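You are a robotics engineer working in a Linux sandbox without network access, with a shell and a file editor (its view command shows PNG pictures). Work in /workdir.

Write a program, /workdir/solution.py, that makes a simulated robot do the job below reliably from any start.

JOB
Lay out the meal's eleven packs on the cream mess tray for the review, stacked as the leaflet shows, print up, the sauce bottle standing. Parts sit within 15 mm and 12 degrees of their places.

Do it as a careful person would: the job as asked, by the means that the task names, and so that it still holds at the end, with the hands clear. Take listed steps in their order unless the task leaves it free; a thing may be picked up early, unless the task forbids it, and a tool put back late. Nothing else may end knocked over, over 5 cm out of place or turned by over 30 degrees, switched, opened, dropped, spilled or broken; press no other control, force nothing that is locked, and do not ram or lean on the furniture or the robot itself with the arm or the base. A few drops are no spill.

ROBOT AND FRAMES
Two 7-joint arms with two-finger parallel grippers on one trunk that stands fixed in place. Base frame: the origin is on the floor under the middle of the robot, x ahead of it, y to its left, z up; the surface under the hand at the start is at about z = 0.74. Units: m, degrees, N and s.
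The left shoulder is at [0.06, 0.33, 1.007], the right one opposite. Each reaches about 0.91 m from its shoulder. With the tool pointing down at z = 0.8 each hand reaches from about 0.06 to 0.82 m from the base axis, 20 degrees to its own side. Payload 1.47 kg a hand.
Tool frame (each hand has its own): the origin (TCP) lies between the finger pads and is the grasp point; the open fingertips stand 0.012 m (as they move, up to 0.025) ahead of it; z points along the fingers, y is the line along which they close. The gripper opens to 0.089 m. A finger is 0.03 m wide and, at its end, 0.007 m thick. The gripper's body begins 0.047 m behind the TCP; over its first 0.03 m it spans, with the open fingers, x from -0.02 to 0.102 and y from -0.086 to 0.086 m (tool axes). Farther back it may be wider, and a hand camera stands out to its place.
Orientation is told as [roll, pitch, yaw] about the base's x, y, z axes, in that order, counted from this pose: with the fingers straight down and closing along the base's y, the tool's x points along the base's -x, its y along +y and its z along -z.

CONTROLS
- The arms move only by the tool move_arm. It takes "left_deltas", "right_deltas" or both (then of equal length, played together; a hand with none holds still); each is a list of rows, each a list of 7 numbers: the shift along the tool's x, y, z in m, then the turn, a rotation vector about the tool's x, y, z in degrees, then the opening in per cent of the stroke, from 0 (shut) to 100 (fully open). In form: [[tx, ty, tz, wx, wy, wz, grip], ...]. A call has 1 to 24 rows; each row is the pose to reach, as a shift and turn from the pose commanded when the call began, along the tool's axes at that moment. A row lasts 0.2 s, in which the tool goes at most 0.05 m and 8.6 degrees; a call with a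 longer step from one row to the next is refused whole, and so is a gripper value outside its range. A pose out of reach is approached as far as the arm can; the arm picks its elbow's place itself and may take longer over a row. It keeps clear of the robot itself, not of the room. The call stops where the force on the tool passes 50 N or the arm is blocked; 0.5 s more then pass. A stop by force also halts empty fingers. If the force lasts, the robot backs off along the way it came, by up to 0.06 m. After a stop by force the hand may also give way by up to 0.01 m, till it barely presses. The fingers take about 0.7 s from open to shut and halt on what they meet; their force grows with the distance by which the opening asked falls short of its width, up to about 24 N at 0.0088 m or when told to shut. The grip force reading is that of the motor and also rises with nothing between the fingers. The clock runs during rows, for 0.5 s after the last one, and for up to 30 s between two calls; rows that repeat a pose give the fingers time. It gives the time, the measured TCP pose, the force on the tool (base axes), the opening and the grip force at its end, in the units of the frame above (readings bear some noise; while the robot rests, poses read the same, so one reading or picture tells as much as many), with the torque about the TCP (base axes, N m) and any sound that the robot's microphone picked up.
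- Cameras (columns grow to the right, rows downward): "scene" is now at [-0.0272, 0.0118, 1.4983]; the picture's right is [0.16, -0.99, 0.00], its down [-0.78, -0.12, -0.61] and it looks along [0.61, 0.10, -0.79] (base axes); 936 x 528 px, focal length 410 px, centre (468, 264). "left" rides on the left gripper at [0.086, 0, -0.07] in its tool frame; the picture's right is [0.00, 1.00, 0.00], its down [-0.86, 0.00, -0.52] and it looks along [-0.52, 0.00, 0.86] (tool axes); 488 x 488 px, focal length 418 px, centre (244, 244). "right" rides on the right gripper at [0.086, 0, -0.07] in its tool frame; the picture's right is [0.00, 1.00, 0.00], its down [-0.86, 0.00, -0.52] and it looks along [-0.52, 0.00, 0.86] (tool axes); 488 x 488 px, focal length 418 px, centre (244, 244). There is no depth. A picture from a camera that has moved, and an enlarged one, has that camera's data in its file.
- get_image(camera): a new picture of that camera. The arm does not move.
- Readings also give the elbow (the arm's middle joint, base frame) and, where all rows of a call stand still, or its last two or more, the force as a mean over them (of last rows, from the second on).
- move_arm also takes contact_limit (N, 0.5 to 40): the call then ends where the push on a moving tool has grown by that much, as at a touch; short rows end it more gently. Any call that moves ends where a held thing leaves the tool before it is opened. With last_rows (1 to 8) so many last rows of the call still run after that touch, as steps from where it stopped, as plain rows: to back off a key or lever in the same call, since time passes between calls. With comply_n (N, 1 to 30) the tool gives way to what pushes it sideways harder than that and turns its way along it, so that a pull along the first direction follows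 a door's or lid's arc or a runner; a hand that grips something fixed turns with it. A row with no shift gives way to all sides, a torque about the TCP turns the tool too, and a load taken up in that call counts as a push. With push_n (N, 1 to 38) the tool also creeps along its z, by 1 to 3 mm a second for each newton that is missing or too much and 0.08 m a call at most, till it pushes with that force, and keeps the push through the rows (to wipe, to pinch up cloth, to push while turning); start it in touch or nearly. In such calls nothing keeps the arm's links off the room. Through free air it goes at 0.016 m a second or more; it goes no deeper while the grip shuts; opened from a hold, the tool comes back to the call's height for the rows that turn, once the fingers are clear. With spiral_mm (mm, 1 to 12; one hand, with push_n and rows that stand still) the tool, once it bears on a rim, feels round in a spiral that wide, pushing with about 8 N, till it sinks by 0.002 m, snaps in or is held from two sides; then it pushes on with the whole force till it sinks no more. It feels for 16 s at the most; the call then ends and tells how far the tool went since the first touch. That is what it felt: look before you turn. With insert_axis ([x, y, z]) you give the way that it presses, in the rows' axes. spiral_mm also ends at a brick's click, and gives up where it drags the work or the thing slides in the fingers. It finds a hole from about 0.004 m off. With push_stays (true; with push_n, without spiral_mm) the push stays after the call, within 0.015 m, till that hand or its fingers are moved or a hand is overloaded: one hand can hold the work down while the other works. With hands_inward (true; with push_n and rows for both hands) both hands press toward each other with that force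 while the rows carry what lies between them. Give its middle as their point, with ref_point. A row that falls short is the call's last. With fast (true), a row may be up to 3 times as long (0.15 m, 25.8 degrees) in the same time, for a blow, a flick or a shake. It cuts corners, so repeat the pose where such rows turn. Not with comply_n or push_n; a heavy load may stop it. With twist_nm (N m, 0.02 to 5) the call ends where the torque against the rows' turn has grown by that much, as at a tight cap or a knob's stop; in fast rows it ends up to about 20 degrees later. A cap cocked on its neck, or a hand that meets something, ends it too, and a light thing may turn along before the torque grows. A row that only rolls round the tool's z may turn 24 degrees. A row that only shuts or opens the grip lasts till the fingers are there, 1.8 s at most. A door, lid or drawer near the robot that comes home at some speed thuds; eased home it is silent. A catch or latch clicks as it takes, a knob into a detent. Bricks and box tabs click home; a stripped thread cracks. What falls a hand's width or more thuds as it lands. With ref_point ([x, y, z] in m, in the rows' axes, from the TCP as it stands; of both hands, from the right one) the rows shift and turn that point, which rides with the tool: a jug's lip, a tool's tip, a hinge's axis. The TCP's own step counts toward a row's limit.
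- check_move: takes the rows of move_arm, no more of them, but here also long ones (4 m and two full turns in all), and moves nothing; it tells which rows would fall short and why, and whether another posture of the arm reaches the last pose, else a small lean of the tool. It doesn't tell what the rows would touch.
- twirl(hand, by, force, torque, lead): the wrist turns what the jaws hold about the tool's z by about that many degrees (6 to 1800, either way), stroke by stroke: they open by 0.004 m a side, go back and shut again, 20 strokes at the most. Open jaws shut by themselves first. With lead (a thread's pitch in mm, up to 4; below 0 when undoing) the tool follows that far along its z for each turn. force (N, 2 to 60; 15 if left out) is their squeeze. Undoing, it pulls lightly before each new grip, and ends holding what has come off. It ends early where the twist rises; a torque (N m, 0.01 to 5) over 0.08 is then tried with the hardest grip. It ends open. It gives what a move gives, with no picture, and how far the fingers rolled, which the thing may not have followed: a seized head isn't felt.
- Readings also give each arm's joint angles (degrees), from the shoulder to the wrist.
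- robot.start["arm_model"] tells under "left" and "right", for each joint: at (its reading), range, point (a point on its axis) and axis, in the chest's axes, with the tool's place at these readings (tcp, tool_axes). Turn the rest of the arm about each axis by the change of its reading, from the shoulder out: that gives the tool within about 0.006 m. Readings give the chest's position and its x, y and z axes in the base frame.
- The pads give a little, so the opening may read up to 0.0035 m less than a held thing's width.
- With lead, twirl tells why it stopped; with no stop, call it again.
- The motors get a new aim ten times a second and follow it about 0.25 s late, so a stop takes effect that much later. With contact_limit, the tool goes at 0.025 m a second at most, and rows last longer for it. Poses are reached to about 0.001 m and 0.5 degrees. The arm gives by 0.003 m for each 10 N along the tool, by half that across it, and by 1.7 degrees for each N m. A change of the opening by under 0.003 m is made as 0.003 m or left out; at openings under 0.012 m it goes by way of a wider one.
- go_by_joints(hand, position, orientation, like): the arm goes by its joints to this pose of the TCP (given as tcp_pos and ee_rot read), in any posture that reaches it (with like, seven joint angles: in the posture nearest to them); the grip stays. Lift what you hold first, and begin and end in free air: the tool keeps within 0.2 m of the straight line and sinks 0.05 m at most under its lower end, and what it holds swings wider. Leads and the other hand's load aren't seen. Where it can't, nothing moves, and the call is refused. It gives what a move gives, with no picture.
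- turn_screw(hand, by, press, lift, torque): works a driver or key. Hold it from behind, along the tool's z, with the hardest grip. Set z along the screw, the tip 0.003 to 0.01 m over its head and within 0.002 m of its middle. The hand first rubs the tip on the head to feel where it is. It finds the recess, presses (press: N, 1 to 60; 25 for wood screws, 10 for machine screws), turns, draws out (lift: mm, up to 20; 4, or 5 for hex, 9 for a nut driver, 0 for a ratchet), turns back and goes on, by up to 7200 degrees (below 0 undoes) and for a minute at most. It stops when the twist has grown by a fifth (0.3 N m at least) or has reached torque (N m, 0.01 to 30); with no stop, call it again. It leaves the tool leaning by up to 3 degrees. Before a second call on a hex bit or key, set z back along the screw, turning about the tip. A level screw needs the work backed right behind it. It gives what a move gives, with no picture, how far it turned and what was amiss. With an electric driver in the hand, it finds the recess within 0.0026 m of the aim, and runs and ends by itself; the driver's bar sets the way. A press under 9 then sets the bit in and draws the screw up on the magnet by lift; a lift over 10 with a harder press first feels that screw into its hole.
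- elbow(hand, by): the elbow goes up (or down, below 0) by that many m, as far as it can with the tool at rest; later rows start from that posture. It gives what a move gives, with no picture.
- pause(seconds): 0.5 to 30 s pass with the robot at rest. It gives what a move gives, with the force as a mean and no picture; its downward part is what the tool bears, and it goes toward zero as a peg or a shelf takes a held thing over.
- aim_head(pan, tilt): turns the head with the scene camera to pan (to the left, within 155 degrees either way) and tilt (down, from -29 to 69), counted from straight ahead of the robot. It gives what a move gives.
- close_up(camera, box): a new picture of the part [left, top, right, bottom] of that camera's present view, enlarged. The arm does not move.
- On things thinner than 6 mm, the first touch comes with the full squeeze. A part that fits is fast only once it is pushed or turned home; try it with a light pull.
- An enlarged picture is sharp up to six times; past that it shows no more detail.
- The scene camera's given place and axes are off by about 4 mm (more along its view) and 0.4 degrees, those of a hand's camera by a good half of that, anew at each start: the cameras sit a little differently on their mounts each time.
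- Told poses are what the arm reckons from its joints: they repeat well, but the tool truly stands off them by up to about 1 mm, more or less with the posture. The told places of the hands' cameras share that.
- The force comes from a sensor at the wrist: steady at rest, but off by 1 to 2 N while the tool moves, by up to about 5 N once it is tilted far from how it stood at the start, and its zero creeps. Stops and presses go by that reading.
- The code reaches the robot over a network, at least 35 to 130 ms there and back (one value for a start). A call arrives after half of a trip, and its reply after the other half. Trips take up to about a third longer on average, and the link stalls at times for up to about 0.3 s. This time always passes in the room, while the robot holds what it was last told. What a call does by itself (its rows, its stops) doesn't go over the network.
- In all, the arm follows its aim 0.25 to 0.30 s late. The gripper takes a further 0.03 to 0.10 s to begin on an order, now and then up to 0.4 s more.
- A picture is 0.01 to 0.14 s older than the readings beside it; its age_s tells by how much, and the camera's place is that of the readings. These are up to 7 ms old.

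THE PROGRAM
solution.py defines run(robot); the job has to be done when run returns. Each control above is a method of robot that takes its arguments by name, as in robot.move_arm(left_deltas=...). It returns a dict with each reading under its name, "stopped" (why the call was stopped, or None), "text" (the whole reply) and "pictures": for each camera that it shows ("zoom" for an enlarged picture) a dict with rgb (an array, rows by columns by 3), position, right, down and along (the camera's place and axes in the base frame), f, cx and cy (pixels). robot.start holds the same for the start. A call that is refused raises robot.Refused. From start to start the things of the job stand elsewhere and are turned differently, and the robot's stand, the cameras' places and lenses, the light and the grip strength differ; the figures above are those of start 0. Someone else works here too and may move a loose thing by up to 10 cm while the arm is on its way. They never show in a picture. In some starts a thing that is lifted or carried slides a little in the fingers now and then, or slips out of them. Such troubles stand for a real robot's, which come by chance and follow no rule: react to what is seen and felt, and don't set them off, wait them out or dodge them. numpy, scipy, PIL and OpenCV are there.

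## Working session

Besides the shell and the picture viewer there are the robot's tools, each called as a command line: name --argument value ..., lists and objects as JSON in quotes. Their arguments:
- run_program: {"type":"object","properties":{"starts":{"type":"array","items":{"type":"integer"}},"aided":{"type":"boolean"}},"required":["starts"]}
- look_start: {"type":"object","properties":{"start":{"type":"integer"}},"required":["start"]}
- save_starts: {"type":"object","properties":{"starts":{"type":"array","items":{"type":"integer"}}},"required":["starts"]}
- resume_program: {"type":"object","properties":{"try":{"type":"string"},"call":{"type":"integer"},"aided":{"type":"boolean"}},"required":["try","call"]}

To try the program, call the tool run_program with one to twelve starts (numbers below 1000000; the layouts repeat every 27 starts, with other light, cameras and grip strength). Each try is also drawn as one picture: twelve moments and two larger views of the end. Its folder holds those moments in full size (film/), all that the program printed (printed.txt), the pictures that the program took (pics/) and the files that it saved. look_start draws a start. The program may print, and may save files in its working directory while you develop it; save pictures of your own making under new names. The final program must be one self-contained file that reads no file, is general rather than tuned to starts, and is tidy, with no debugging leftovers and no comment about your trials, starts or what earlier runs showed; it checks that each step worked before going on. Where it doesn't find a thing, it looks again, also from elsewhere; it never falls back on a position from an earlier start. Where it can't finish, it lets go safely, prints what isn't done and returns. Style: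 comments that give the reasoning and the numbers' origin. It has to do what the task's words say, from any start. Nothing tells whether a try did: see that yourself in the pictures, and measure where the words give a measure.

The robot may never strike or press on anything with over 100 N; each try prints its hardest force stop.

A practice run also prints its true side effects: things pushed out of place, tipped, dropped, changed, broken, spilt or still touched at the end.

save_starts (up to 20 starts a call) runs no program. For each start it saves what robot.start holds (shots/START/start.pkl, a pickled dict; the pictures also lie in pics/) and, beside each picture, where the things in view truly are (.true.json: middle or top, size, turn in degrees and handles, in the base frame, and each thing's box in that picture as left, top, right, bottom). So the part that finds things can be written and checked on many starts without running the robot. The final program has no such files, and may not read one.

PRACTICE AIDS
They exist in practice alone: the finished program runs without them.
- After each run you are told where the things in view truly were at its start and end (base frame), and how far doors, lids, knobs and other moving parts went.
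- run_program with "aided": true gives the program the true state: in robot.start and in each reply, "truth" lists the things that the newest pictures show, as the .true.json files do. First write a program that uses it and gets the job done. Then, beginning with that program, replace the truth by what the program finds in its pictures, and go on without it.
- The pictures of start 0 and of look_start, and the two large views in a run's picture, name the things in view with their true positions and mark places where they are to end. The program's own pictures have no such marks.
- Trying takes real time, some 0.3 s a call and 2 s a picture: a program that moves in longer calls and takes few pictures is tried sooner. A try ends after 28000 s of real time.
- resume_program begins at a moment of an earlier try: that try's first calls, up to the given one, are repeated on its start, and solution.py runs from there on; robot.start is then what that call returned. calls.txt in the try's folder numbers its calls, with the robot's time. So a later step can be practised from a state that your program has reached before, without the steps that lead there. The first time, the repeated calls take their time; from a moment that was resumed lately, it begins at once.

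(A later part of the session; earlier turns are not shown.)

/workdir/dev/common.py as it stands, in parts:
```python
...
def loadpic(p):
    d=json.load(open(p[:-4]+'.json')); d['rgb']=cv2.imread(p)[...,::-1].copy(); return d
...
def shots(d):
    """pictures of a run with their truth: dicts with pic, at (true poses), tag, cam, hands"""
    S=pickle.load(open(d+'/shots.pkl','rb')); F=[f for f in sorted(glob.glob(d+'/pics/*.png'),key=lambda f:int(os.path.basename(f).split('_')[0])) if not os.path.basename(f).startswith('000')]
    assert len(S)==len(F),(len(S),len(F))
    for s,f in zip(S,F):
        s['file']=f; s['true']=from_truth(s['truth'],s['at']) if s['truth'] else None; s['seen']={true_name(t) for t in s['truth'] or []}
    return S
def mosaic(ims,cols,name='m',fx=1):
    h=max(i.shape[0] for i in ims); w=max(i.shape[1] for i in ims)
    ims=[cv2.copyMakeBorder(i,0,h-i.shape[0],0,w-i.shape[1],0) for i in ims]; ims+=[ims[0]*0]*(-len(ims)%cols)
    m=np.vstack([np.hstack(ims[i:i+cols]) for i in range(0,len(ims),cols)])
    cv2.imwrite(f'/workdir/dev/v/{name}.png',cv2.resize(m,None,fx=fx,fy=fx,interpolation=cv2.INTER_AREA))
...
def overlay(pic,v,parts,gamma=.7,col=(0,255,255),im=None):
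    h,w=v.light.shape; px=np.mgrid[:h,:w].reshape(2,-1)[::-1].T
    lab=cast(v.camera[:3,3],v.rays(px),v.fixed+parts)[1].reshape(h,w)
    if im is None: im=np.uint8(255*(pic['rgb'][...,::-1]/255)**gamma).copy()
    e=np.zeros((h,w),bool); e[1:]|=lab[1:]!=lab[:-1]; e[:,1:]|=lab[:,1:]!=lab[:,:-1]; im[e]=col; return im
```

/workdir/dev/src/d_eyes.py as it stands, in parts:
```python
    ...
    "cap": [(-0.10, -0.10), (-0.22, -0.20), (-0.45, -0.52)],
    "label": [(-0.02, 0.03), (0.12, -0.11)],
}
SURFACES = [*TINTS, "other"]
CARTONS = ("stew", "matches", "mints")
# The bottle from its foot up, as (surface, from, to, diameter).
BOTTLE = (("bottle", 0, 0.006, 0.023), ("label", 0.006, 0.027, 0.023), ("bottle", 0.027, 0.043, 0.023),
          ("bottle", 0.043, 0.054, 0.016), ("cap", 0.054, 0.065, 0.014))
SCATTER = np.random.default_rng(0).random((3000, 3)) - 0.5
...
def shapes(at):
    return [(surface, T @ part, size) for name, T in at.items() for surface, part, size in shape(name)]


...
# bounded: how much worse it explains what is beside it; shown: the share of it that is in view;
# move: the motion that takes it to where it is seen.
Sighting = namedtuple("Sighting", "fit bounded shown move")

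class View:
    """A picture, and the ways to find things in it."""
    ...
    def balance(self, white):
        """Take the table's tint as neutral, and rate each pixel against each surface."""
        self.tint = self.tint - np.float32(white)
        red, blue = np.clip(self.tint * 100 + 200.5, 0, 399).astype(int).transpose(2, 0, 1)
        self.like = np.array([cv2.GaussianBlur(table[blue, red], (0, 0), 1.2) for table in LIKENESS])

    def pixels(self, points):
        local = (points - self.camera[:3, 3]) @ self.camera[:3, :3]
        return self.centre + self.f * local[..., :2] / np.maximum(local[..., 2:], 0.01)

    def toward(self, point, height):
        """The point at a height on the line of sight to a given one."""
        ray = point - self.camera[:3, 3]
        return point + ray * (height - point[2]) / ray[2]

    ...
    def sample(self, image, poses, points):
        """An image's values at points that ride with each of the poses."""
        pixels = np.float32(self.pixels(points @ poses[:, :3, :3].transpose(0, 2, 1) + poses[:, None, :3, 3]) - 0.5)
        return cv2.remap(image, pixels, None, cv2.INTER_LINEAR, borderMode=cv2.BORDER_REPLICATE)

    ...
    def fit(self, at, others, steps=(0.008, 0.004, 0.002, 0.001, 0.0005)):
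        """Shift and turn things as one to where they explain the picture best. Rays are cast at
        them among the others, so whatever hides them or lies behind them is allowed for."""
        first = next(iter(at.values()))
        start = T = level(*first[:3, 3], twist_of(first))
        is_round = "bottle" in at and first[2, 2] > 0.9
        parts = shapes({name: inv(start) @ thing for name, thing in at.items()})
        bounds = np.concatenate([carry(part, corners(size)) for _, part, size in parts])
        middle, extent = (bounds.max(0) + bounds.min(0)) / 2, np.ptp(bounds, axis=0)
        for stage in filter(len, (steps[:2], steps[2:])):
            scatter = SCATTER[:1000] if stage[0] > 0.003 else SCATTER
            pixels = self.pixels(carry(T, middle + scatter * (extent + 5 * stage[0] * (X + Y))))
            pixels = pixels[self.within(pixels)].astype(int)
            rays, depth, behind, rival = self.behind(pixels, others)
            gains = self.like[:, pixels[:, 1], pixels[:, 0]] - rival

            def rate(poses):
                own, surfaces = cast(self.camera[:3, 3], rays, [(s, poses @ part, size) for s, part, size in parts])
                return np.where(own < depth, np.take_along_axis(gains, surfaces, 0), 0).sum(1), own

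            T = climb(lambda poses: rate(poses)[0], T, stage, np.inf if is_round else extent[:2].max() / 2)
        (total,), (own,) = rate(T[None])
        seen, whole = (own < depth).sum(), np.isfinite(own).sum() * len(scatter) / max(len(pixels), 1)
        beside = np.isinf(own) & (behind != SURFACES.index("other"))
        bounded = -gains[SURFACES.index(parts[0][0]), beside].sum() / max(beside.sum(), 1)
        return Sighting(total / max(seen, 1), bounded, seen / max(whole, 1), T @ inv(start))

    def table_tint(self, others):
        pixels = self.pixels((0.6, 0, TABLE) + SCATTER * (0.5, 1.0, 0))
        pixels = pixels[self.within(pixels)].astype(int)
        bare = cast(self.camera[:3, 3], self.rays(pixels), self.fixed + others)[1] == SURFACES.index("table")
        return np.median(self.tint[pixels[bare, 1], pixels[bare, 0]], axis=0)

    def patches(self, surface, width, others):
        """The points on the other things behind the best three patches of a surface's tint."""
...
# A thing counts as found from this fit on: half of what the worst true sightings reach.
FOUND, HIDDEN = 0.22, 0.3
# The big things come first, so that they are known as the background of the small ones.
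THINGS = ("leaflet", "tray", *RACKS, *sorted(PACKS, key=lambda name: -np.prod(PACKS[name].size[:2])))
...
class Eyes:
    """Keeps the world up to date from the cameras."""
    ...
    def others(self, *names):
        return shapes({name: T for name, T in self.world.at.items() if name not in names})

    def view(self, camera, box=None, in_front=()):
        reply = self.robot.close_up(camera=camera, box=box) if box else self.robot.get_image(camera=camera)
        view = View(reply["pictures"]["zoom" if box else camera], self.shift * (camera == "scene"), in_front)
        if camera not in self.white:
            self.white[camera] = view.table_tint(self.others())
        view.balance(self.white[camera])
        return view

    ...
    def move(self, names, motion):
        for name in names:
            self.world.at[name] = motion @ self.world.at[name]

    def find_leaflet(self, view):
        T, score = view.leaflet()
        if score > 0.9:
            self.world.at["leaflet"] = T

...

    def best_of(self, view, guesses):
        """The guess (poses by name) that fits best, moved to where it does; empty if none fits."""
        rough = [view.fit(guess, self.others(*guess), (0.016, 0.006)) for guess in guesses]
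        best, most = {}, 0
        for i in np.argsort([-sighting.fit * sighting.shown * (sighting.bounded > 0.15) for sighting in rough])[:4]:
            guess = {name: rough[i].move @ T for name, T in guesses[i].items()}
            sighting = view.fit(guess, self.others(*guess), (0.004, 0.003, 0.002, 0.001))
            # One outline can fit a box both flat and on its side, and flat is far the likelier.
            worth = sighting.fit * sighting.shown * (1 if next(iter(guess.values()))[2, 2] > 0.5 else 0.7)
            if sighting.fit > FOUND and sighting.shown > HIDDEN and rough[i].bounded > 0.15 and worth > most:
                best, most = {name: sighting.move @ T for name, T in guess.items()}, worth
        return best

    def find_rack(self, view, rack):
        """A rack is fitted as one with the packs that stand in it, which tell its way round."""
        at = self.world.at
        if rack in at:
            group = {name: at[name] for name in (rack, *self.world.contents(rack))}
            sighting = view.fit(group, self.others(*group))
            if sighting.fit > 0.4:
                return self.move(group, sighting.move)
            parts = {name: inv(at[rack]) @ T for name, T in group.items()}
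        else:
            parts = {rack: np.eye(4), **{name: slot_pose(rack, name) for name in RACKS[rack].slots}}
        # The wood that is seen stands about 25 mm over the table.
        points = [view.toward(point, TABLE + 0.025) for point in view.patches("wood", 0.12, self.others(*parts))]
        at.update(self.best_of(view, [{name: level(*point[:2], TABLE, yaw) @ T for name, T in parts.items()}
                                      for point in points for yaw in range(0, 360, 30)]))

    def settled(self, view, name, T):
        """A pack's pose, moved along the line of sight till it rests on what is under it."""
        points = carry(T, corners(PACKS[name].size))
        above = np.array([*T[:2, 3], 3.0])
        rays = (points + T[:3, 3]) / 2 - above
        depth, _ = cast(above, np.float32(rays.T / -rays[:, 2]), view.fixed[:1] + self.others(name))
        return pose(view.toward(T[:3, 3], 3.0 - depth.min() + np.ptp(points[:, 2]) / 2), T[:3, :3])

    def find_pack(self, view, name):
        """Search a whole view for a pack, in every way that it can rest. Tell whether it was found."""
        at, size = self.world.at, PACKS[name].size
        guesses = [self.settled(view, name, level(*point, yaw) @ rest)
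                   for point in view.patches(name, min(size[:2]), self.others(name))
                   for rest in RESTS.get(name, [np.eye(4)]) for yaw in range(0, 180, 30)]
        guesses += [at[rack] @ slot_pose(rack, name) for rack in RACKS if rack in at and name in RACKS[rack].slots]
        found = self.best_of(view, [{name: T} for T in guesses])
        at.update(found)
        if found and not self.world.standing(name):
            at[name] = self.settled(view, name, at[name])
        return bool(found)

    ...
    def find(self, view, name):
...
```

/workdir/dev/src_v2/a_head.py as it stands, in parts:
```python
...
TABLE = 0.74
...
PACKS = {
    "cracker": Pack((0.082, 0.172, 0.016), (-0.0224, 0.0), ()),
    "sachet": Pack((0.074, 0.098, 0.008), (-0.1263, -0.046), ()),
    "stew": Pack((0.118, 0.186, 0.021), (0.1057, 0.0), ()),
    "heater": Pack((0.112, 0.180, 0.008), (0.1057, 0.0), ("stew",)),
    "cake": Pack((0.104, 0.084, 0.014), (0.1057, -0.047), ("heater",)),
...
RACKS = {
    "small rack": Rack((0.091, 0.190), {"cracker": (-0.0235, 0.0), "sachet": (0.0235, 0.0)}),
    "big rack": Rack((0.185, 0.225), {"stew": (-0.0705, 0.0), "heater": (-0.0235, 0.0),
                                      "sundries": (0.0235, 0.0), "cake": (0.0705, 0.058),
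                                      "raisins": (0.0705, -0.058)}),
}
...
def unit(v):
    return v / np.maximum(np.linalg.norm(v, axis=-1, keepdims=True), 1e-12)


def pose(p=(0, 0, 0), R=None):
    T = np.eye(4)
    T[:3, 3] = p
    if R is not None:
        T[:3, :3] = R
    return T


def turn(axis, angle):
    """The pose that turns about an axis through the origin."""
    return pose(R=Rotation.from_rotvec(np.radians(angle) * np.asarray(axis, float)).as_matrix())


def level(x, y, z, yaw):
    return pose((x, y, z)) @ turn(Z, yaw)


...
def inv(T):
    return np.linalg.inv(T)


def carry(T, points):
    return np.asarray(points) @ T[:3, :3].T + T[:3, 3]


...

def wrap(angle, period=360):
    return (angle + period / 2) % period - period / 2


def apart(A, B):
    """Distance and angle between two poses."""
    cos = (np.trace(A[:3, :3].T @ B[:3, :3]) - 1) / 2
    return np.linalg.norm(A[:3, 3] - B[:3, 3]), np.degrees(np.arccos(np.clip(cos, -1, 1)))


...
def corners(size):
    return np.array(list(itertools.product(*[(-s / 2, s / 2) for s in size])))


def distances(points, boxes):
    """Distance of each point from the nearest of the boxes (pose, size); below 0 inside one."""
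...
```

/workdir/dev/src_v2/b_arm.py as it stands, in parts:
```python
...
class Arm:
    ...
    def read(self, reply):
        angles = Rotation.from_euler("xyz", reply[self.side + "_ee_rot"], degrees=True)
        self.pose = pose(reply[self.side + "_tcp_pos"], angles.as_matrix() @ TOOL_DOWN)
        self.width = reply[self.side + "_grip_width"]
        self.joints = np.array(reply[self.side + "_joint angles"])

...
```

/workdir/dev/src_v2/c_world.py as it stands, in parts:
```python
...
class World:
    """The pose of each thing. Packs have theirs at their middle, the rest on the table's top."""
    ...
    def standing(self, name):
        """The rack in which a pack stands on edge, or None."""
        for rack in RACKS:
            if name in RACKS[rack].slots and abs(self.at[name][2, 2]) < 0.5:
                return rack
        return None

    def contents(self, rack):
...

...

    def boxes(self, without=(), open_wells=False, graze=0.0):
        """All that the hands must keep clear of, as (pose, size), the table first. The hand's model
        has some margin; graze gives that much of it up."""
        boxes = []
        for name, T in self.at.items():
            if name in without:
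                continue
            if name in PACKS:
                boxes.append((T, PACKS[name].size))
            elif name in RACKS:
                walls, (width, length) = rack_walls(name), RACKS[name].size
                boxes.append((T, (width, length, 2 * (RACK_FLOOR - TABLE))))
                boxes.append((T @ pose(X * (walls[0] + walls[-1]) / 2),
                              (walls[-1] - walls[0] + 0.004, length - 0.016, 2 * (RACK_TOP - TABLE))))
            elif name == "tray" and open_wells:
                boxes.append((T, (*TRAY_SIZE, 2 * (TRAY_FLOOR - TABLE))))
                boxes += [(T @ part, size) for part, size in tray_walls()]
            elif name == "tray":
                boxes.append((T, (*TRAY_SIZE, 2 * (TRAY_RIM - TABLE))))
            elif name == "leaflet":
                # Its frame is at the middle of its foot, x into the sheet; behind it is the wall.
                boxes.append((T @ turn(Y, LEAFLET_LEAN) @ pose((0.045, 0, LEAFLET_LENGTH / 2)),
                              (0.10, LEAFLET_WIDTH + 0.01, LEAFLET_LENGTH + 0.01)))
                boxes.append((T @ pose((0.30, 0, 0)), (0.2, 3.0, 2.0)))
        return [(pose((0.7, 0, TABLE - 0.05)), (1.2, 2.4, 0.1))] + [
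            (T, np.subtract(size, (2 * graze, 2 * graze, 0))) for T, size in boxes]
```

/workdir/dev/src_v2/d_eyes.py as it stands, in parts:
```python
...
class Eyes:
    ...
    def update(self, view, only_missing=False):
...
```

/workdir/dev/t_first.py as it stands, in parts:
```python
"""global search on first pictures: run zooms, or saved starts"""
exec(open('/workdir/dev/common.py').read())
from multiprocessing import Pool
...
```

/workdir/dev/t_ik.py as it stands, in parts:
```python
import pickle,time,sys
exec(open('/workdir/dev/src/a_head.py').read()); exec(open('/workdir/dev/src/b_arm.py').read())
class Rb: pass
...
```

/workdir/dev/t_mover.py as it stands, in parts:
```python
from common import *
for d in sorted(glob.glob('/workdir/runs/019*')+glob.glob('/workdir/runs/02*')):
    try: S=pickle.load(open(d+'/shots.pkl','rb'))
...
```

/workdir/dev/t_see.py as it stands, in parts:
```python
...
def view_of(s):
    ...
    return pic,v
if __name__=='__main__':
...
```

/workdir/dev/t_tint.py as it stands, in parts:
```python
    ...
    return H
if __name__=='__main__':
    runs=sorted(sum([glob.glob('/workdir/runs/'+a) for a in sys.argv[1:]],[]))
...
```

```bash
cd /workdir/dev; rm -rf src_v3; cp -r src src_v3; python3 - <<'E'
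import re
def sub(f,a,b):
    s=open('src/'+f).read(); assert s.count(a)==1,(f,a,s.count(a)); open('src/'+f,'w').write(s.replace(a,b))
sub('a_head.py','''def wrap(angle''','''def face_up(T):
    """The turn, in a box's own frame, that puts its z through the face that is uppermost."""
    faces = [np.eye(4), turn(X, 90), turn(X, -90), turn(Y, 90), turn(Y, -90), turn(X, 180)]
    return max(faces, key=lambda face: (T @ face)[2, 2])


def wrap(angle''')
sub('c_world.py','''    def boxes(self''','''    def rest_level(self, name, T):
        """The height of a pack's middle when it rests on what is under T. What comes later in the
        leaflet's order isn't under it."""
        points = carry(T, corners(PACKS[name].size))
        heights = np.arange(TABLE - 0.0005, TABLE + 0.08, 0.001)
        plumbs = (points + T[:3, 3])[:, None] / 2 * (X + Y) + np.outer(heights, Z)
        solid = distances(plumbs, self.boxes(without=list(PACKS)[list(PACKS).index(name):], open_wells=True)) < 0
        return heights[solid.any(0)].max() + 0.0005 + np.ptp(points[:, 2]) / 2

    def boxes(self''')
s=open('src/d_eyes.py').read()
a=s.index('    def settled(self'); b=s.index('    def find_pack(self')
s=s[:a]+'''    def settled(self, view, name, T):
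        """A pack's pose, moved along the line of sight till it rests on what is under it."""
        return pose(view.toward(T[:3, 3], self.world.rest_level(name, T)), T[:3, :3])

'''+s[b:]
open('src/d_eyes.py','w').write(s)
sub('d_eyes.py','''# move: the motion that takes it to where it is seen.
Sighting = namedtuple("Sighting", "fit bounded shown move")''','''# area: the pixels that this share covers; move: the motion that takes it to where it is seen.
Sighting = namedtuple("Sighting", "fit bounded shown area move")''')
sub('d_eyes.py','''        return Sighting(total / max(seen, 1), bounded, seen / max(whole, 1), T @ inv(start))
''','''        shown = seen / max(whole, 1)
        area = shown * cv2.contourArea(cv2.convexHull(np.float32(self.pixels(carry(T, bounds)))))
        return Sighting(total / max(seen, 1), bounded, shown, area, T @ inv(start))

    def ink(self, T, size):
        """How much fine drawing there is on a box's z face; None if that is turned away."""
        face = T @ pose(Z * size[2] / 2)
        if unit(self.camera[:3, 3] - face[:3, 3]) @ face[:3, 2] < 0.35:
            return None
        grid = np.mgrid[-0.38:0.38:24j, -0.38:0.38:24j, :1].reshape(3, -1).T * size
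        light = self.sample(self.light, face[None], grid).reshape(24, 24)
        return np.std(light - cv2.GaussianBlur(light, (0, 0), 3))
''')
sub('d_eyes.py','''        for i in np.argsort([-sighting.fit * sighting.shown * (sighting.bounded > 0.15) for sighting in rough])[:4]:''',
'''        for i in np.argsort([-sighting.fit * sighting.area * (sighting.bounded > 0.15) for sighting in rough])[:4]:''')
sub('d_eyes.py','''worth = sighting.fit * sighting.shown * (1 if next(iter(guess.values()))[2, 2] > 0.5 else 0.7)''',
'''worth = sighting.fit * sighting.area * (1 if next(iter(guess.values()))[2, 2] > 0.5 else 0.7)''')
E
export OMP_NUM_THREADS=1; time python3 t_first.py 'runs/019_*' 'runs/020_*'
```

```text
019_start81 [16.  1.] [ 0.07 -0.17] [] 9s
019_start83 [-5. -2.] [ 0.02 -0.12] ['bottle 26/0'] 8s
019_start84 [ 2. -1.] [ 0.03 -0.06] [] 8s
019_start88 [-0. -3.] [ 0.09 -0.23] [] 9s
019_start91 [13.  1.] [ 0.11 -0.19] [] 8s
019_start93 [ 1. -1.] [ 0.01 -0.12] [] 7s
019_start94 [5. 1.] [ 0.06 -0.18] ['bottle 678/90'] 8s
019_start96 [-5. 10.] [ 0.01 -0.16] [] 8s
020_start102 [-3.  0.] [ 0.01 -0.15] [] 8s
020_start103 [10. -7.] [ 0.03 -0.2 ] [] 7s
020_start104 [ 3. -2.] [ 0.03 -0.09] [] 7s
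020_start105 [-1. -4.] [ 0.05 -0.16] [] 8s
020_start106 [10. -5.] [ 0.04 -0.2 ] ['small rack 593/27', 'cracker 591/27', 'sachet 595/27'] 10s
020_start107 [3. 3.] [ 0.04 -0.2 ] [] 7s
020_start121 [3. 5.] [ 0.01 -0.14] [] 7s
020_start97 [-7.  1.] [ 0.04 -0.16] [] 9s
020_start98 [-6. -5.] [-0.06 -0.12] [] 8s
020_start99 [3. 8.] [ 0.01 -0.12] [] 6s
real	1m14.985s
user	2m22.892s
sys	0m1.991s
```

```bash
cd /workdir/dev; python3 - <<'E'
def sub(f,a,b):
    s=open('src/'+f).read(); assert s.count(a)==1,(f,a,s.count(a)); open('src/'+f,'w').write(s.replace(a,b))
s=open('src/d_eyes.py').read()
a=s.index('    def best_of(self'); b=s.index('    def find_rack(self')
s=s[:a]+'''    def best_of(self, view, guesses, weight):
        """The guess (poses by name) that fits best, moved to where it does; empty if none fits.
        weight names the part of a sighting by which its fit is weighed."""
        def worth(sighting):
            return sighting.fit * getattr(sighting, weight)

        rough = [view.fit(guess, self.others(*guess), (0.016, 0.006)) for guess in guesses]
        best, most = {}, 0
        for i in np.argsort([-worth(sighting) * (sighting.bounded > BOUNDED) for sighting in rough])[:4]:
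            guess = {name: rough[i].move @ T for name, T in guesses[i].items()}
            sighting = view.fit(guess, self.others(*guess), (0.004, 0.003, 0.002, 0.001))
            # One outline can fit a box both flat and on its side, and flat is far the likelier.
            value = worth(sighting) * (1 if next(iter(guess.values()))[2, 2] > 0.5 else 0.7)
            if sighting.fit > FOUND and sighting.shown > HIDDEN and rough[i].bounded > BOUNDED and value > most:
                best, most = {name: sighting.move @ T for name, T in guess.items()}, value
        return best

'''+s[b:]
s=s.replace('FOUND, HIDDEN = 0.22, 0.3','FOUND, BOUNDED, HIDDEN = 0.22, 0.15, 0.3')
s=s.replace('for point in points for yaw in range(0, 360, 30)]))','for point in points for yaw in range(0, 360, 30)], "shown"))')
s=s.replace('def find_pack(self, view, name):','def find_pack(self, view, name, weight="shown"):').replace('[{name: T} for T in guesses])','[{name: T} for T in guesses], weight)')
open('src/d_eyes.py','w').write(s)
E
cat > t_margin.py <<'E'
"""how far ahead the right guess is in the first search"""
exec(open('/workdir/dev/common.py').read())
from multiprocessing import Pool
def work(d):
    S=shots(d); full=loadpic(S[0]['file']); k=1 if S[1]['cam']=='zoom' else 3; pic=loadpic(S[k]['file']); true=dict(S[k]['true'])
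    w=World(); e=Eyes(None,w); v=View(full); white=v.table_tint([]); e.find_leaflet(v)
    v=View(pic); v.balance(white); out=[]; f0=v.fit; fits=[]
    def f(at,*a):
        s=f0(at,*a); n=list(at)[0]; fits.append((n,s.move@at[n],s,a[1][0] if len(a)>1 else 0)); return s
    v.fit=f
    for n in THINGS[1:]:
        if n in w.at: continue
        fits.clear(); e.find(v,n)
        if n=='tray' or n not in true: continue
        good=[];far=[];flip=[]
        for m,T,s,st in fits:
            if st!=0.016: continue
            dd,a=apart(T,true[n]); val=s.fit*s.shown*(1 if T[2,2]>.5 else .7)
            (far if dd>.05 else flip if (n in RACKS and a>60) or T[2,2]<.5 else good).append((val*(s.bounded>BOUNDED),val,s.bounded))
        g,fa,fl=[max(l,default=(0,0,0)) for l in (good,far,flip)]
        if g[0]<1.5*max(fa[0],fl[0]) or g[0]<.35 or g[2]<.25: out.append('%s good %.2f(b%.2f) far %.2f(b%.2f) flip %.2f;'%(n,g[0],g[2],fa[0],fa[2],fl[0]))
        if n not in w.at or apart(w.at[n],true[n])[0]>.025: out.append('WRONG '+n)
    return d.split('/')[-1],*out
if __name__=='__main__':
    ds=sum([sorted(glob.glob('/workdir/'+a)) for a in sys.argv[1:]],[])
    for r in Pool(2).imap(work,ds): print(*r,flush=True)
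E
export OMP_NUM_THREADS=1; time python3 t_margin.py 'runs/019_*' 'runs/020_*'
```

```text
019_start81 small rack good 0.62(b0.82) far 0.63(b0.23) flip 0.43;
019_start83 small rack good 0.82(b0.91) far 0.58(b0.27) flip 0.60; big rack good 0.56(b0.88) far 0.06(b0.61) flip 0.41; matches good 0.80(b0.94) far 0.00(b0.00) flip 0.57; bottle good 0.00(b0.00) far 0.29(b0.84) flip 0.00;
019_start84 small rack good 0.78(b0.91) far 0.47(b0.48) flip 0.60; matches good 0.79(b0.89) far 0.00(b0.00) flip 0.53;
019_start88 small rack good 0.68(b0.73) far 0.59(b0.22) flip 0.44; big rack good 0.66(b0.92) far 0.00(b0.00) flip 0.47;
019_start91 small rack good 0.71(b0.82) far 0.44(b0.33) flip 0.54; matches good 0.82(b0.86) far 0.00(b0.00) flip 0.55;
019_start93 small rack good 0.77(b0.91) far 0.63(b0.19) flip 0.63; big rack good 0.65(b0.92) far -0.12(b0.84) flip 0.52; matches good 0.85(b0.91) far 0.00(b0.00) flip 0.59; bottle good 0.32(b0.92) far 0.00(b0.00) flip 0.15;
019_start94 small rack good 0.77(b0.93) far 0.31(b0.42) flip 0.61; matches good 0.62(b0.88) far 0.00(b0.00) flip 0.43; bottle good 0.34(b0.86) far 0.34(b0.74) flip 0.17;
019_start96 small rack good 0.75(b0.92) far 0.57(b0.29) flip 0.59; big rack good 0.52(b0.74) far 0.17(b0.65) flip 0.36;
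020_start102 small rack good 0.69(b0.89) far 0.48(b0.17) flip 0.54; bottle good 0.42(b0.81) far 0.43(b0.70) flip 0.20;
020_start103 small rack good 0.74(b0.88) far 0.69(b0.28) flip 0.61; big rack good 0.64(b0.89) far 0.00(b0.00) flip 0.48; bottle good 0.33(b0.88) far 0.00(b0.00) flip 0.14;
020_start104 small rack good 0.72(b0.86) far 0.62(b0.17) flip 0.47; big rack good 0.64(b0.91) far 0.00(b0.00) flip 0.48; matches good 0.54(b0.84) far 0.00(b0.00) flip 0.39;
020_start105 small rack good 0.72(b0.83) far 0.65(b0.25) flip 0.55; big rack good 0.67(b0.77) far 0.00(b0.00) flip 0.46; bottle good 0.30(b0.92) far 0.10(b0.90) flip 0.10;
020_start106 small rack good 0.72(b0.94) far 0.60(b0.22) flip 0.55; big rack good 0.58(b0.86) far 0.00(b0.00) flip 0.43; matches good 0.83(b0.86) far 0.00(b0.00) flip 0.57; bottle good 0.34(b0.86) far 0.07(b0.25) flip 0.18;
020_start107 small rack good 0.73(b0.82) far 0.69(b0.21) flip 0.61;
020_start121 small rack good 0.83(b0.94) far 0.43(b0.47) flip 0.63; matches good 0.85(b0.90) far 0.00(b0.00) flip 0.57;
020_start97 small rack good 0.76(b0.87) far 0.30(b0.23) flip 0.60; matches good 0.84(b0.90) far 0.00(b0.00) flip 0.57;
020_start98 small rack good 0.80(b0.92) far 0.44(b0.20) flip 0.60;
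020_start99 small rack good 0.80(b0.86) far 0.28(b0.40) flip 0.61;
real	1m7.291s
user	2m7.827s
sys	0m3.492s
```

```bash
cd /workdir/dev; cat > t_bot.py <<'E'
exec(open('/workdir/dev/common.py').read())
ims=[]
for d in sorted(sum([glob.glob('/workdir/runs/'+a) for a in sys.argv[1:]],[])):
    S=shots(d); full=loadpic(S[0]['file']); k=1; pic=loadpic(S[k]['file']); true=dict(S[k]['true'])
    w=World(); e=Eyes(None,w); v=View(full); white=v.table_tint([]); e.find_leaflet(v)
    v=View(pic); v.balance(white); [e.find(v,n) for n in THINGS[1:-1] if n not in w.at]
    P=v.patches('bottle',.023,e.others()); print(d[-8:],true['bottle'][:3,3],P.round(3).tolist())
    im=np.uint8(255*(pic['rgb'][...,::-1]/255)**.7); lk=np.uint8(255*v.like[[SURFACES.index(s) for s in('label','cap','bottle')]].transpose(1,2,0))
    for p in [true['bottle'][:3,3],*P[:3]]+[true['bottle'][:3,3]]*(3-len(P)):
        c=v.pixels(p); ims.append(np.hstack([cv2.resize(cv2.getRectSubPix(i,(50,60),tuple(map(float,c))),None,fx=3,fy=3,interpolation=cv2.INTER_NEAREST) for i in(im,lk)]))
mosaic(ims,4)
E
python3 t_bot.py 019_start83 019_start94 020_start102 020_start105
```

```text
_start83 [0.908 0.353 0.772] [[0.964, 0.373, 0.74]]
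_start94 [0.854 0.25  0.772] [[0.895, 0.258, 0.74], [0.569, -0.311, 0.781], [0.554, 0.367, 0.755]]
start102 [0.787 0.25  0.772] [[0.832, 0.263, 0.74], [0.604, -0.333, 0.779]]
start105 [0.826 0.195 0.772] [[0.867, 0.208, 0.74], [0.964, -0.634, 0.74], [0.673, -0.158, 0.77]]
```

View /workdir/dev/v/m.png

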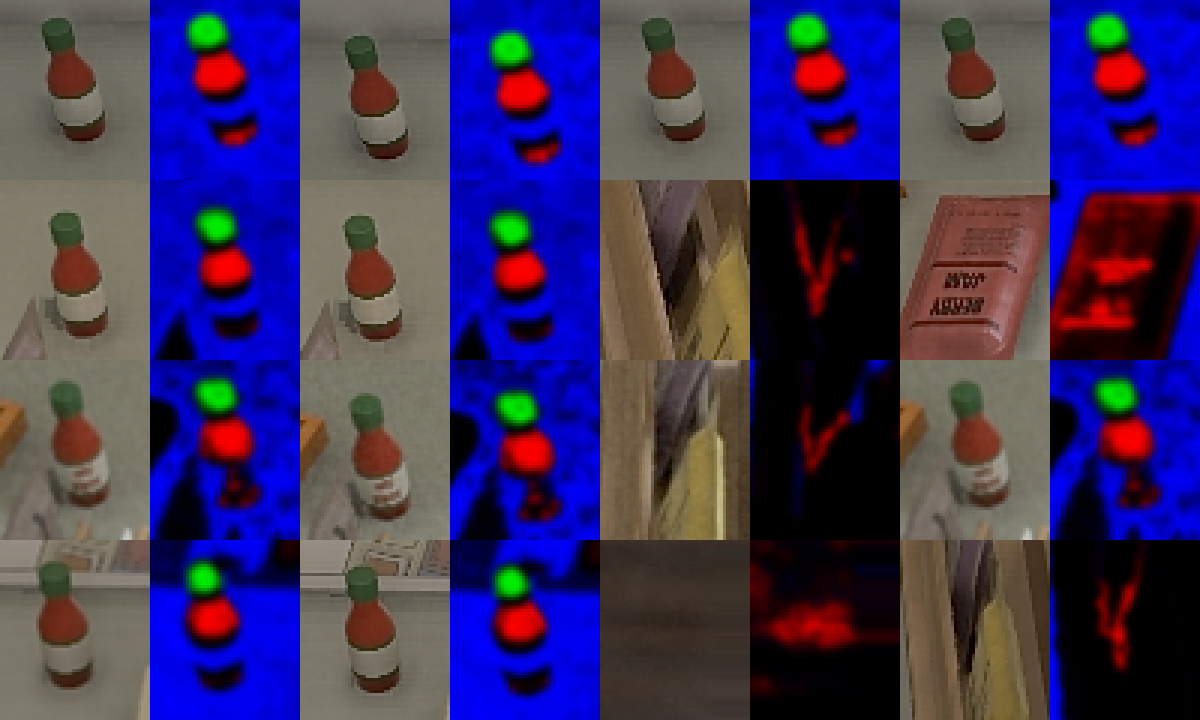

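```bash
cd /workdir/dev; python3 - <<'E'
def sub(f,a,b):
    s=open('src/'+f).read(); assert s.count(a)==1,(f,a,s.count(a)); open('src/'+f,'w').write(s.replace(a,b))
sub('d_eyes.py','''    "label": [(-0.02, 0.03), (0.12, -0.11)],
''','')
sub('d_eyes.py','''# The bottle from its foot up, as (surface, from, to, diameter).
BOTTLE = (("bottle", 0, 0.006, 0.023), ("label", 0.006, 0.027, 0.023), ("bottle", 0.027, 0.043, 0.023),
          ("bottle", 0.043, 0.054, 0.016), ("cap", 0.054, 0.065, 0.014))''','''# The bottle from its foot up, as (surface, from, to, diameter). Its white label has the tint of the
# table and tells nothing, so it is left out.
BOTTLE = (("bottle", 0, 0.006, 0.023), ("bottle", 0.027, 0.043, 0.023), ("bottle", 0.043, 0.054, 0.016),
          ("cap", 0.054, 0.065, 0.014))''')
s=open('src/d_eyes.py').read()
a=s.index('    def best_of(self'); b=s.index('    def find_rack(self')
s=s[:a]+'''    def best_of(self, view, guesses, width, weight="shown"):
        """The guess (poses by name) that fits best, moved to where it does; empty if none fits.
        width is that of the thing; weight names the part of a sighting by which its fit is weighed."""
        def worth(sighting, bounded):
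            return sighting.fit * getattr(sighting, weight) * max(bounded, 0)

        step = np.clip(width / 3, 0.008, 0.016)
        rough = [view.fit(guess, self.others(*guess), (step, 0.4 * step)) for guess in guesses]
        best, most = {}, 0
        for i in np.argsort([-worth(sighting, sighting.bounded) for sighting in rough])[:4]:
            guess = {name: rough[i].move @ T for name, T in guesses[i].items()}
            sighting = view.fit(guess, self.others(*guess), (0.004, 0.003, 0.002, 0.001))
            # One outline can fit a box both flat and on its side, and flat is far the likelier.
            value = worth(sighting, rough[i].bounded) * (1 if next(iter(guess.values()))[2, 2] > 0.5 else 0.7)
            if sighting.fit > FOUND and sighting.shown > HIDDEN and rough[i].bounded > BOUNDED and value > most:
                best, most = {name: sighting.move @ T for name, T in guess.items()}, value
        return best

'''+s[b:]
s=s.replace('for point in points for yaw in range(0, 360, 30)], "shown"))','for point in points for yaw in range(0, 360, 30)], RACKS[rack].size[0]))')
s=s.replace('[{name: T} for T in guesses], weight)','[{name: T} for T in guesses], min(size[:2]), weight)')
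open('src/d_eyes.py','w').write(s)
s=open('t_margin.py').read()
s=s.replace('if st!=0.016: continue','if st<0.007: continue').replace('val*(s.bounded>BOUNDED)','val*max(s.bounded,0)').replace('g[0]<1.5*max(fa[0],fl[0]) or g[0]<.35 or g[2]<.25','g[0]<1.25*fl[0] or g[0]<2*fa[0] or g[0]<.35 or g[2]<.5')
open('t_margin.py','w').write(s)
E
export OMP_NUM_THREADS=1; time python3 t_margin.py 'runs/019_*' 'runs/020_*'
```

```text
019_start81 matches good 0.33(b0.74) far 0.13(b0.62) flip 0.22; bottle good 0.31(b0.72) far 0.10(b0.46) flip 0.17;
019_start83 bottle good 0.00(b0.00) far 0.28(b0.82) flip 0.00;
019_start84
019_start88 small rack good 0.53(b0.81) far 0.27(b0.76) flip 0.32; bottle good 0.34(b0.86) far 0.00(b-0.23) flip 0.20;
019_start91 bottle good 0.27(b0.62) far 0.19(b0.76) flip 0.20;
019_start93 bottle good 0.27(b0.86) far 0.00(b0.00) flip 0.22;
019_start94 big rack good 0.33(b0.66) far 0.00(b0.00) flip 0.17; bottle good 0.32(b0.81) far 0.08(b0.71) flip 0.16;
019_start96 bottle good 0.32(b0.82) far 0.00(b0.00) flip 0.24;
020_start102 big rack good 0.32(b0.67) far 0.07(b0.31) flip 0.20; bottle good 0.33(b0.74) far 0.00(b0.00) flip 0.26;
020_start103 bottle good 0.26(b0.85) far 0.00(b0.00) flip 0.16;
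020_start104
020_start105 bottle good 0.22(b0.87) far 0.06(b0.79) flip 0.11;
020_start106
020_start107 small rack good 0.65(b0.89) far 0.22(b0.66) flip 0.53; bottle good 0.27(b0.84) far 0.00(b0.00) flip 0.12;
020_start121
020_start97 bottle good 0.28(b0.88) far 0.02(b0.28) flip 0.19;
020_start98 bottle good 0.44(b0.82) far 0.28(b0.83) flip 0.32;
020_start99 big rack good 0.34(b0.77) far 0.00(b0.00) flip 0.18; bottle good 0.30(b0.87) far 0.00(b0.00) flip 0.21;
real	1m0.778s
user	1m56.112s
sys	0m2.536s
```

```bash
cd /workdir/dev; cat > t_bot2.py <<'E'
exec(open('/workdir/dev/common.py').read())
ims=[]
for d in sorted(sum([glob.glob('/workdir/runs/'+a) for a in sys.argv[1:]],[])):
    S=shots(d); full=loadpic(S[0]['file']); k=1; pic=loadpic(S[k]['file']); true=dict(S[k]['true'])
    w=World(); e=Eyes(None,w); v=View(full); white=v.table_tint([]); e.find_leaflet(v)
    v=View(pic); v.balance(white); [e.find(v,n) for n in THINGS[1:-1] if n not in w.at]
    P=v.patches('bottle',.023,e.others()); G=e.settled(v,'bottle',level(*P[0],0)); s=v.fit({'bottle':G},e.others(),(.008,.0032)); t=v.fit({'bottle':true['bottle']},e.others())
    print(d[-8:],true['bottle'][:3,3],G[:3,3],(s.move@G)[:3,3],np.round(s[:3],2),(t.move@true['bottle'])[:3,3],np.round(t[:3],2),w.at['leaflet'][:2,3])
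    U=t.move@true['bottle']; im=overlay(pic,v,shapes({'bottle':U})); c=v.pixels(U[:3,3]); ims.append(cv2.resize(cv2.getRectSubPix(im,(50,60),tuple(map(float,c.round()+.5))),None,fx=5,fy=5,interpolation=cv2.INTER_NEAREST))
mosaic(ims,4)
E
python3 t_bot2.py 019_start83 019_start94 020_start102 020_start105
```

```text
_start83 [0.908 0.353 0.772] [0.818 0.318 0.853] [0.807 0.315 0.853] [0.32 0.84 1.  ] [0.913 0.355 0.772] [0.37 0.6  1.  ] [ 0.79  -0.104]
_start94 [0.854 0.25  0.772] [0.856 0.247 0.772] [0.848 0.247 0.772] [0.29 0.8  1.  ] [0.849 0.248 0.772] [0.31 0.68 1.  ] [ 0.786 -0.058]
start102 [0.787 0.25  0.772] [0.796 0.252 0.772] [0.789 0.248 0.772] [0.4  0.72 1.  ] [0.789 0.248 0.772] [0.38 0.51 1.  ] [ 0.782 -0.058]
start105 [0.826 0.195 0.772] [0.829 0.199 0.772] [0.825 0.199 0.772] [0.21 0.86 1.  ] [0.826 0.2   0.772] [0.21 0.79 1.  ] [0.89  0.062]
```

View /workdir/dev/v/m.png

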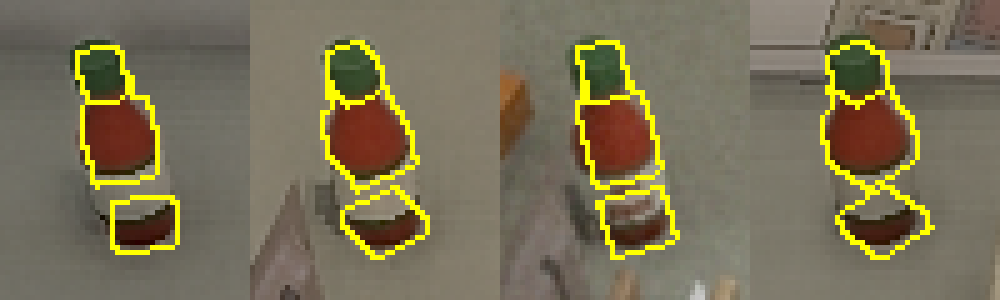

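```bash
cd /workdir/dev; python3 - <<'E'
def sub(f,a,b):
    s=open('src/'+f).read(); assert s.count(a)==1,(f,a,s.count(a)); open('src/'+f,'w').write(s.replace(a,b))
sub('d_eyes.py','''# The bottle from its foot up, as (surface, from, to, diameter). Its white label has the tint of the
# table and tells nothing, so it is left out.
BOTTLE = (("bottle", 0, 0.006, 0.023), ("bottle", 0.027, 0.043, 0.023), ("bottle", 0.043, 0.054, 0.016),
          ("cap", 0.054, 0.065, 0.014))''','''# The bottle's shoulder, neck and cap as (surface, from, to, diameter). The white label below them has
# the tint of the table and tells nothing.
BOTTLE = (("bottle", 0.029, 0.043, 0.023), ("bottle", 0.043, 0.054, 0.016), ("cap", 0.054, 0.065, 0.014))''')
sub('c_world.py','''        solid = distances(plumbs, self.boxes(without=list(PACKS)[list(PACKS).index(name):], open_wells=True)) < 0
''','''        later = list(PACKS)[list(PACKS).index(name):]
        solid = distances(plumbs, self.boxes(without=(*later, "leaflet"), open_wells=True)) < 0
''')
sub('d_eyes.py','''        return pose(view.toward(T[:3, 3], self.world.rest_level(name, T)), T[:3, :3])
''','''        for _ in range(2):
            T = pose(view.toward(T[:3, 3], self.world.rest_level(name, T)), T[:3, :3])
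        return T
''')
E
export OMP_NUM_THREADS=1; python3 t_bot2.py 019_start83 019_start94 020_start102 020_start105;  time python3 t_margin.py 'runs/019_*' 'runs/020_*'
```

```text
_start83 [0.908 0.353 0.772] [0.922 0.357 0.772] [0.917 0.357 0.772] [0.61 0.78 1.  ] [0.916 0.357 0.772] [0.64 0.56 1.  ] [ 0.79  -0.104]
_start94 [0.854 0.25  0.772] [0.856 0.247 0.772] [0.851 0.247 0.772] [0.55 0.79 1.  ] [0.85  0.248 0.772] [0.56 0.61 1.  ] [ 0.786 -0.058]
start102 [0.787 0.25  0.772] [0.796 0.252 0.772] [0.789 0.248 0.772] [0.58 0.72 1.  ] [0.79  0.248 0.772] [0.61 0.46 1.  ] [ 0.782 -0.058]
start105 [0.826 0.195 0.772] [0.829 0.199 0.772] [0.829 0.202 0.772] [0.45 0.81 1.  ] [0.828 0.2   0.772] [0.43 0.71 1.  ] [0.89  0.062]
019_start81 matches good 0.33(b0.74) far 0.13(b0.62) flip 0.22;
019_start83
019_start84
019_start88 small rack good 0.53(b0.81) far 0.27(b0.76) flip 0.32;
019_start91
019_start93
019_start94 big rack good 0.33(b0.66) far 0.00(b0.00) flip 0.17;
019_start96
020_start102 big rack good 0.32(b0.67) far 0.07(b0.31) flip 0.20;
020_start103
020_start104
020_start105
020_start106
020_start107 small rack good 0.65(b0.89) far 0.22(b0.66) flip 0.53;
020_start121
020_start97
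020_start98 bottle good 0.52(b0.82) far 0.32(b0.72) flip 0.32;
020_start99 big rack good 0.34(b0.77) far 0.00(b0.00) flip 0.18;
real	0m55.089s
user	1m44.910s
sys	0m2.177s
```

```bash
cd /workdir/dev; cat > t_flip.py <<'E'
exec(open('/workdir/dev/t_see.py').read().split("if __name__")[0])
for d in sorted(sum([glob.glob('/workdir/runs/'+a) for a in sys.argv[1:]],[])):
    out=[]
    for s in shots(d):
        if s['cam']=='left' and s['tag']=='lay cracker' or s['cam']=='right' and s['tag']=='lay stew':
            n=s['tag'].split()[1]; pic,v=view_of(s); v.balance(s['white'][s['cam']]); w=World(); w.at=dict(s['at']); e=Eyes(None,w); rack=w.standing(n)
            g={k:w.at[k] for k in (rack,*w.contents(rack))}; flip=w.at[rack]@turn(Z,180)@inv(w.at[rack]); o=e.others(*g)
            for G in (g,{k:flip@T for k,T in g.items()}):
                a=v.fit(G,o); w.at.update({k:a.move@T for k,T in G.items()}); b=v.fit({n:w.at[n]},e.others(n),(.0002,))
                out.append('%.2f/%.2f(%.0f)'%(a.fit,b.fit,apart(G[rack],w.at[rack])[0]*1e3))
            out.append('|')
    print(d[-8:],*out)
E
OMP_NUM_THREADS=1 python3 t_flip.py '020_*' '019_start8*'
```

```text
_start81 0.58/0.67(3) 0.30/-0.43(11) | 0.59/0.41(2) 0.10/0.64(8) |
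_start83 0.62/0.63(3) 0.41/-0.25(3) | 0.45/0.56(7) 0.43/0.00(47) |
_start84 0.57/0.56(1) 0.31/-0.44(13) | 0.60/0.71(2) 0.21/0.00(11) |
_start88 0.54/0.46(5) 0.32/-0.37(13) | 0.59/0.50(3) 0.19/0.00(21) |
start102 0.63/0.61(1) 0.37/-0.45(11) | 0.38/0.38(6) 0.44/0.00(50) |
start103 0.59/0.77(3) 0.32/-0.16(13) | 0.47/0.35(2) 0.13/-0.00(10) |
start104 0.65/0.63(2) 0.38/-0.52(13) | 0.64/0.79(3) 0.14/0.04(3) |
start105 0.49/0.55(4) 0.25/-0.25(13) | 0.45/0.63(3) 0.43/0.00(54) |
start106 0.55/0.72(5) 0.29/-0.17(8) | 0.58/0.71(6) 0.14/0.01(16) |
start107 0.55/0.72(3) 0.28/-0.23(12) | 0.65/0.83(1) 0.12/0.00(17) |
start121 0.61/0.65(1) 0.34/-0.42(12) | 0.67/0.85(2) 0.16/0.21(6) |
_start97 0.42/0.47(4) 0.21/-0.34(12) | 0.66/0.58(3) 0.20/-0.00(6) |
_start98 0.59/0.65(5) 0.33/-0.23(14) | 0.36/0.51(3) 0.38/0.00(55) |
_start99 0.63/0.67(3) 0.37/-0.46(14) | 0.60/0.88(4) 0.15/0.00(19) |
```

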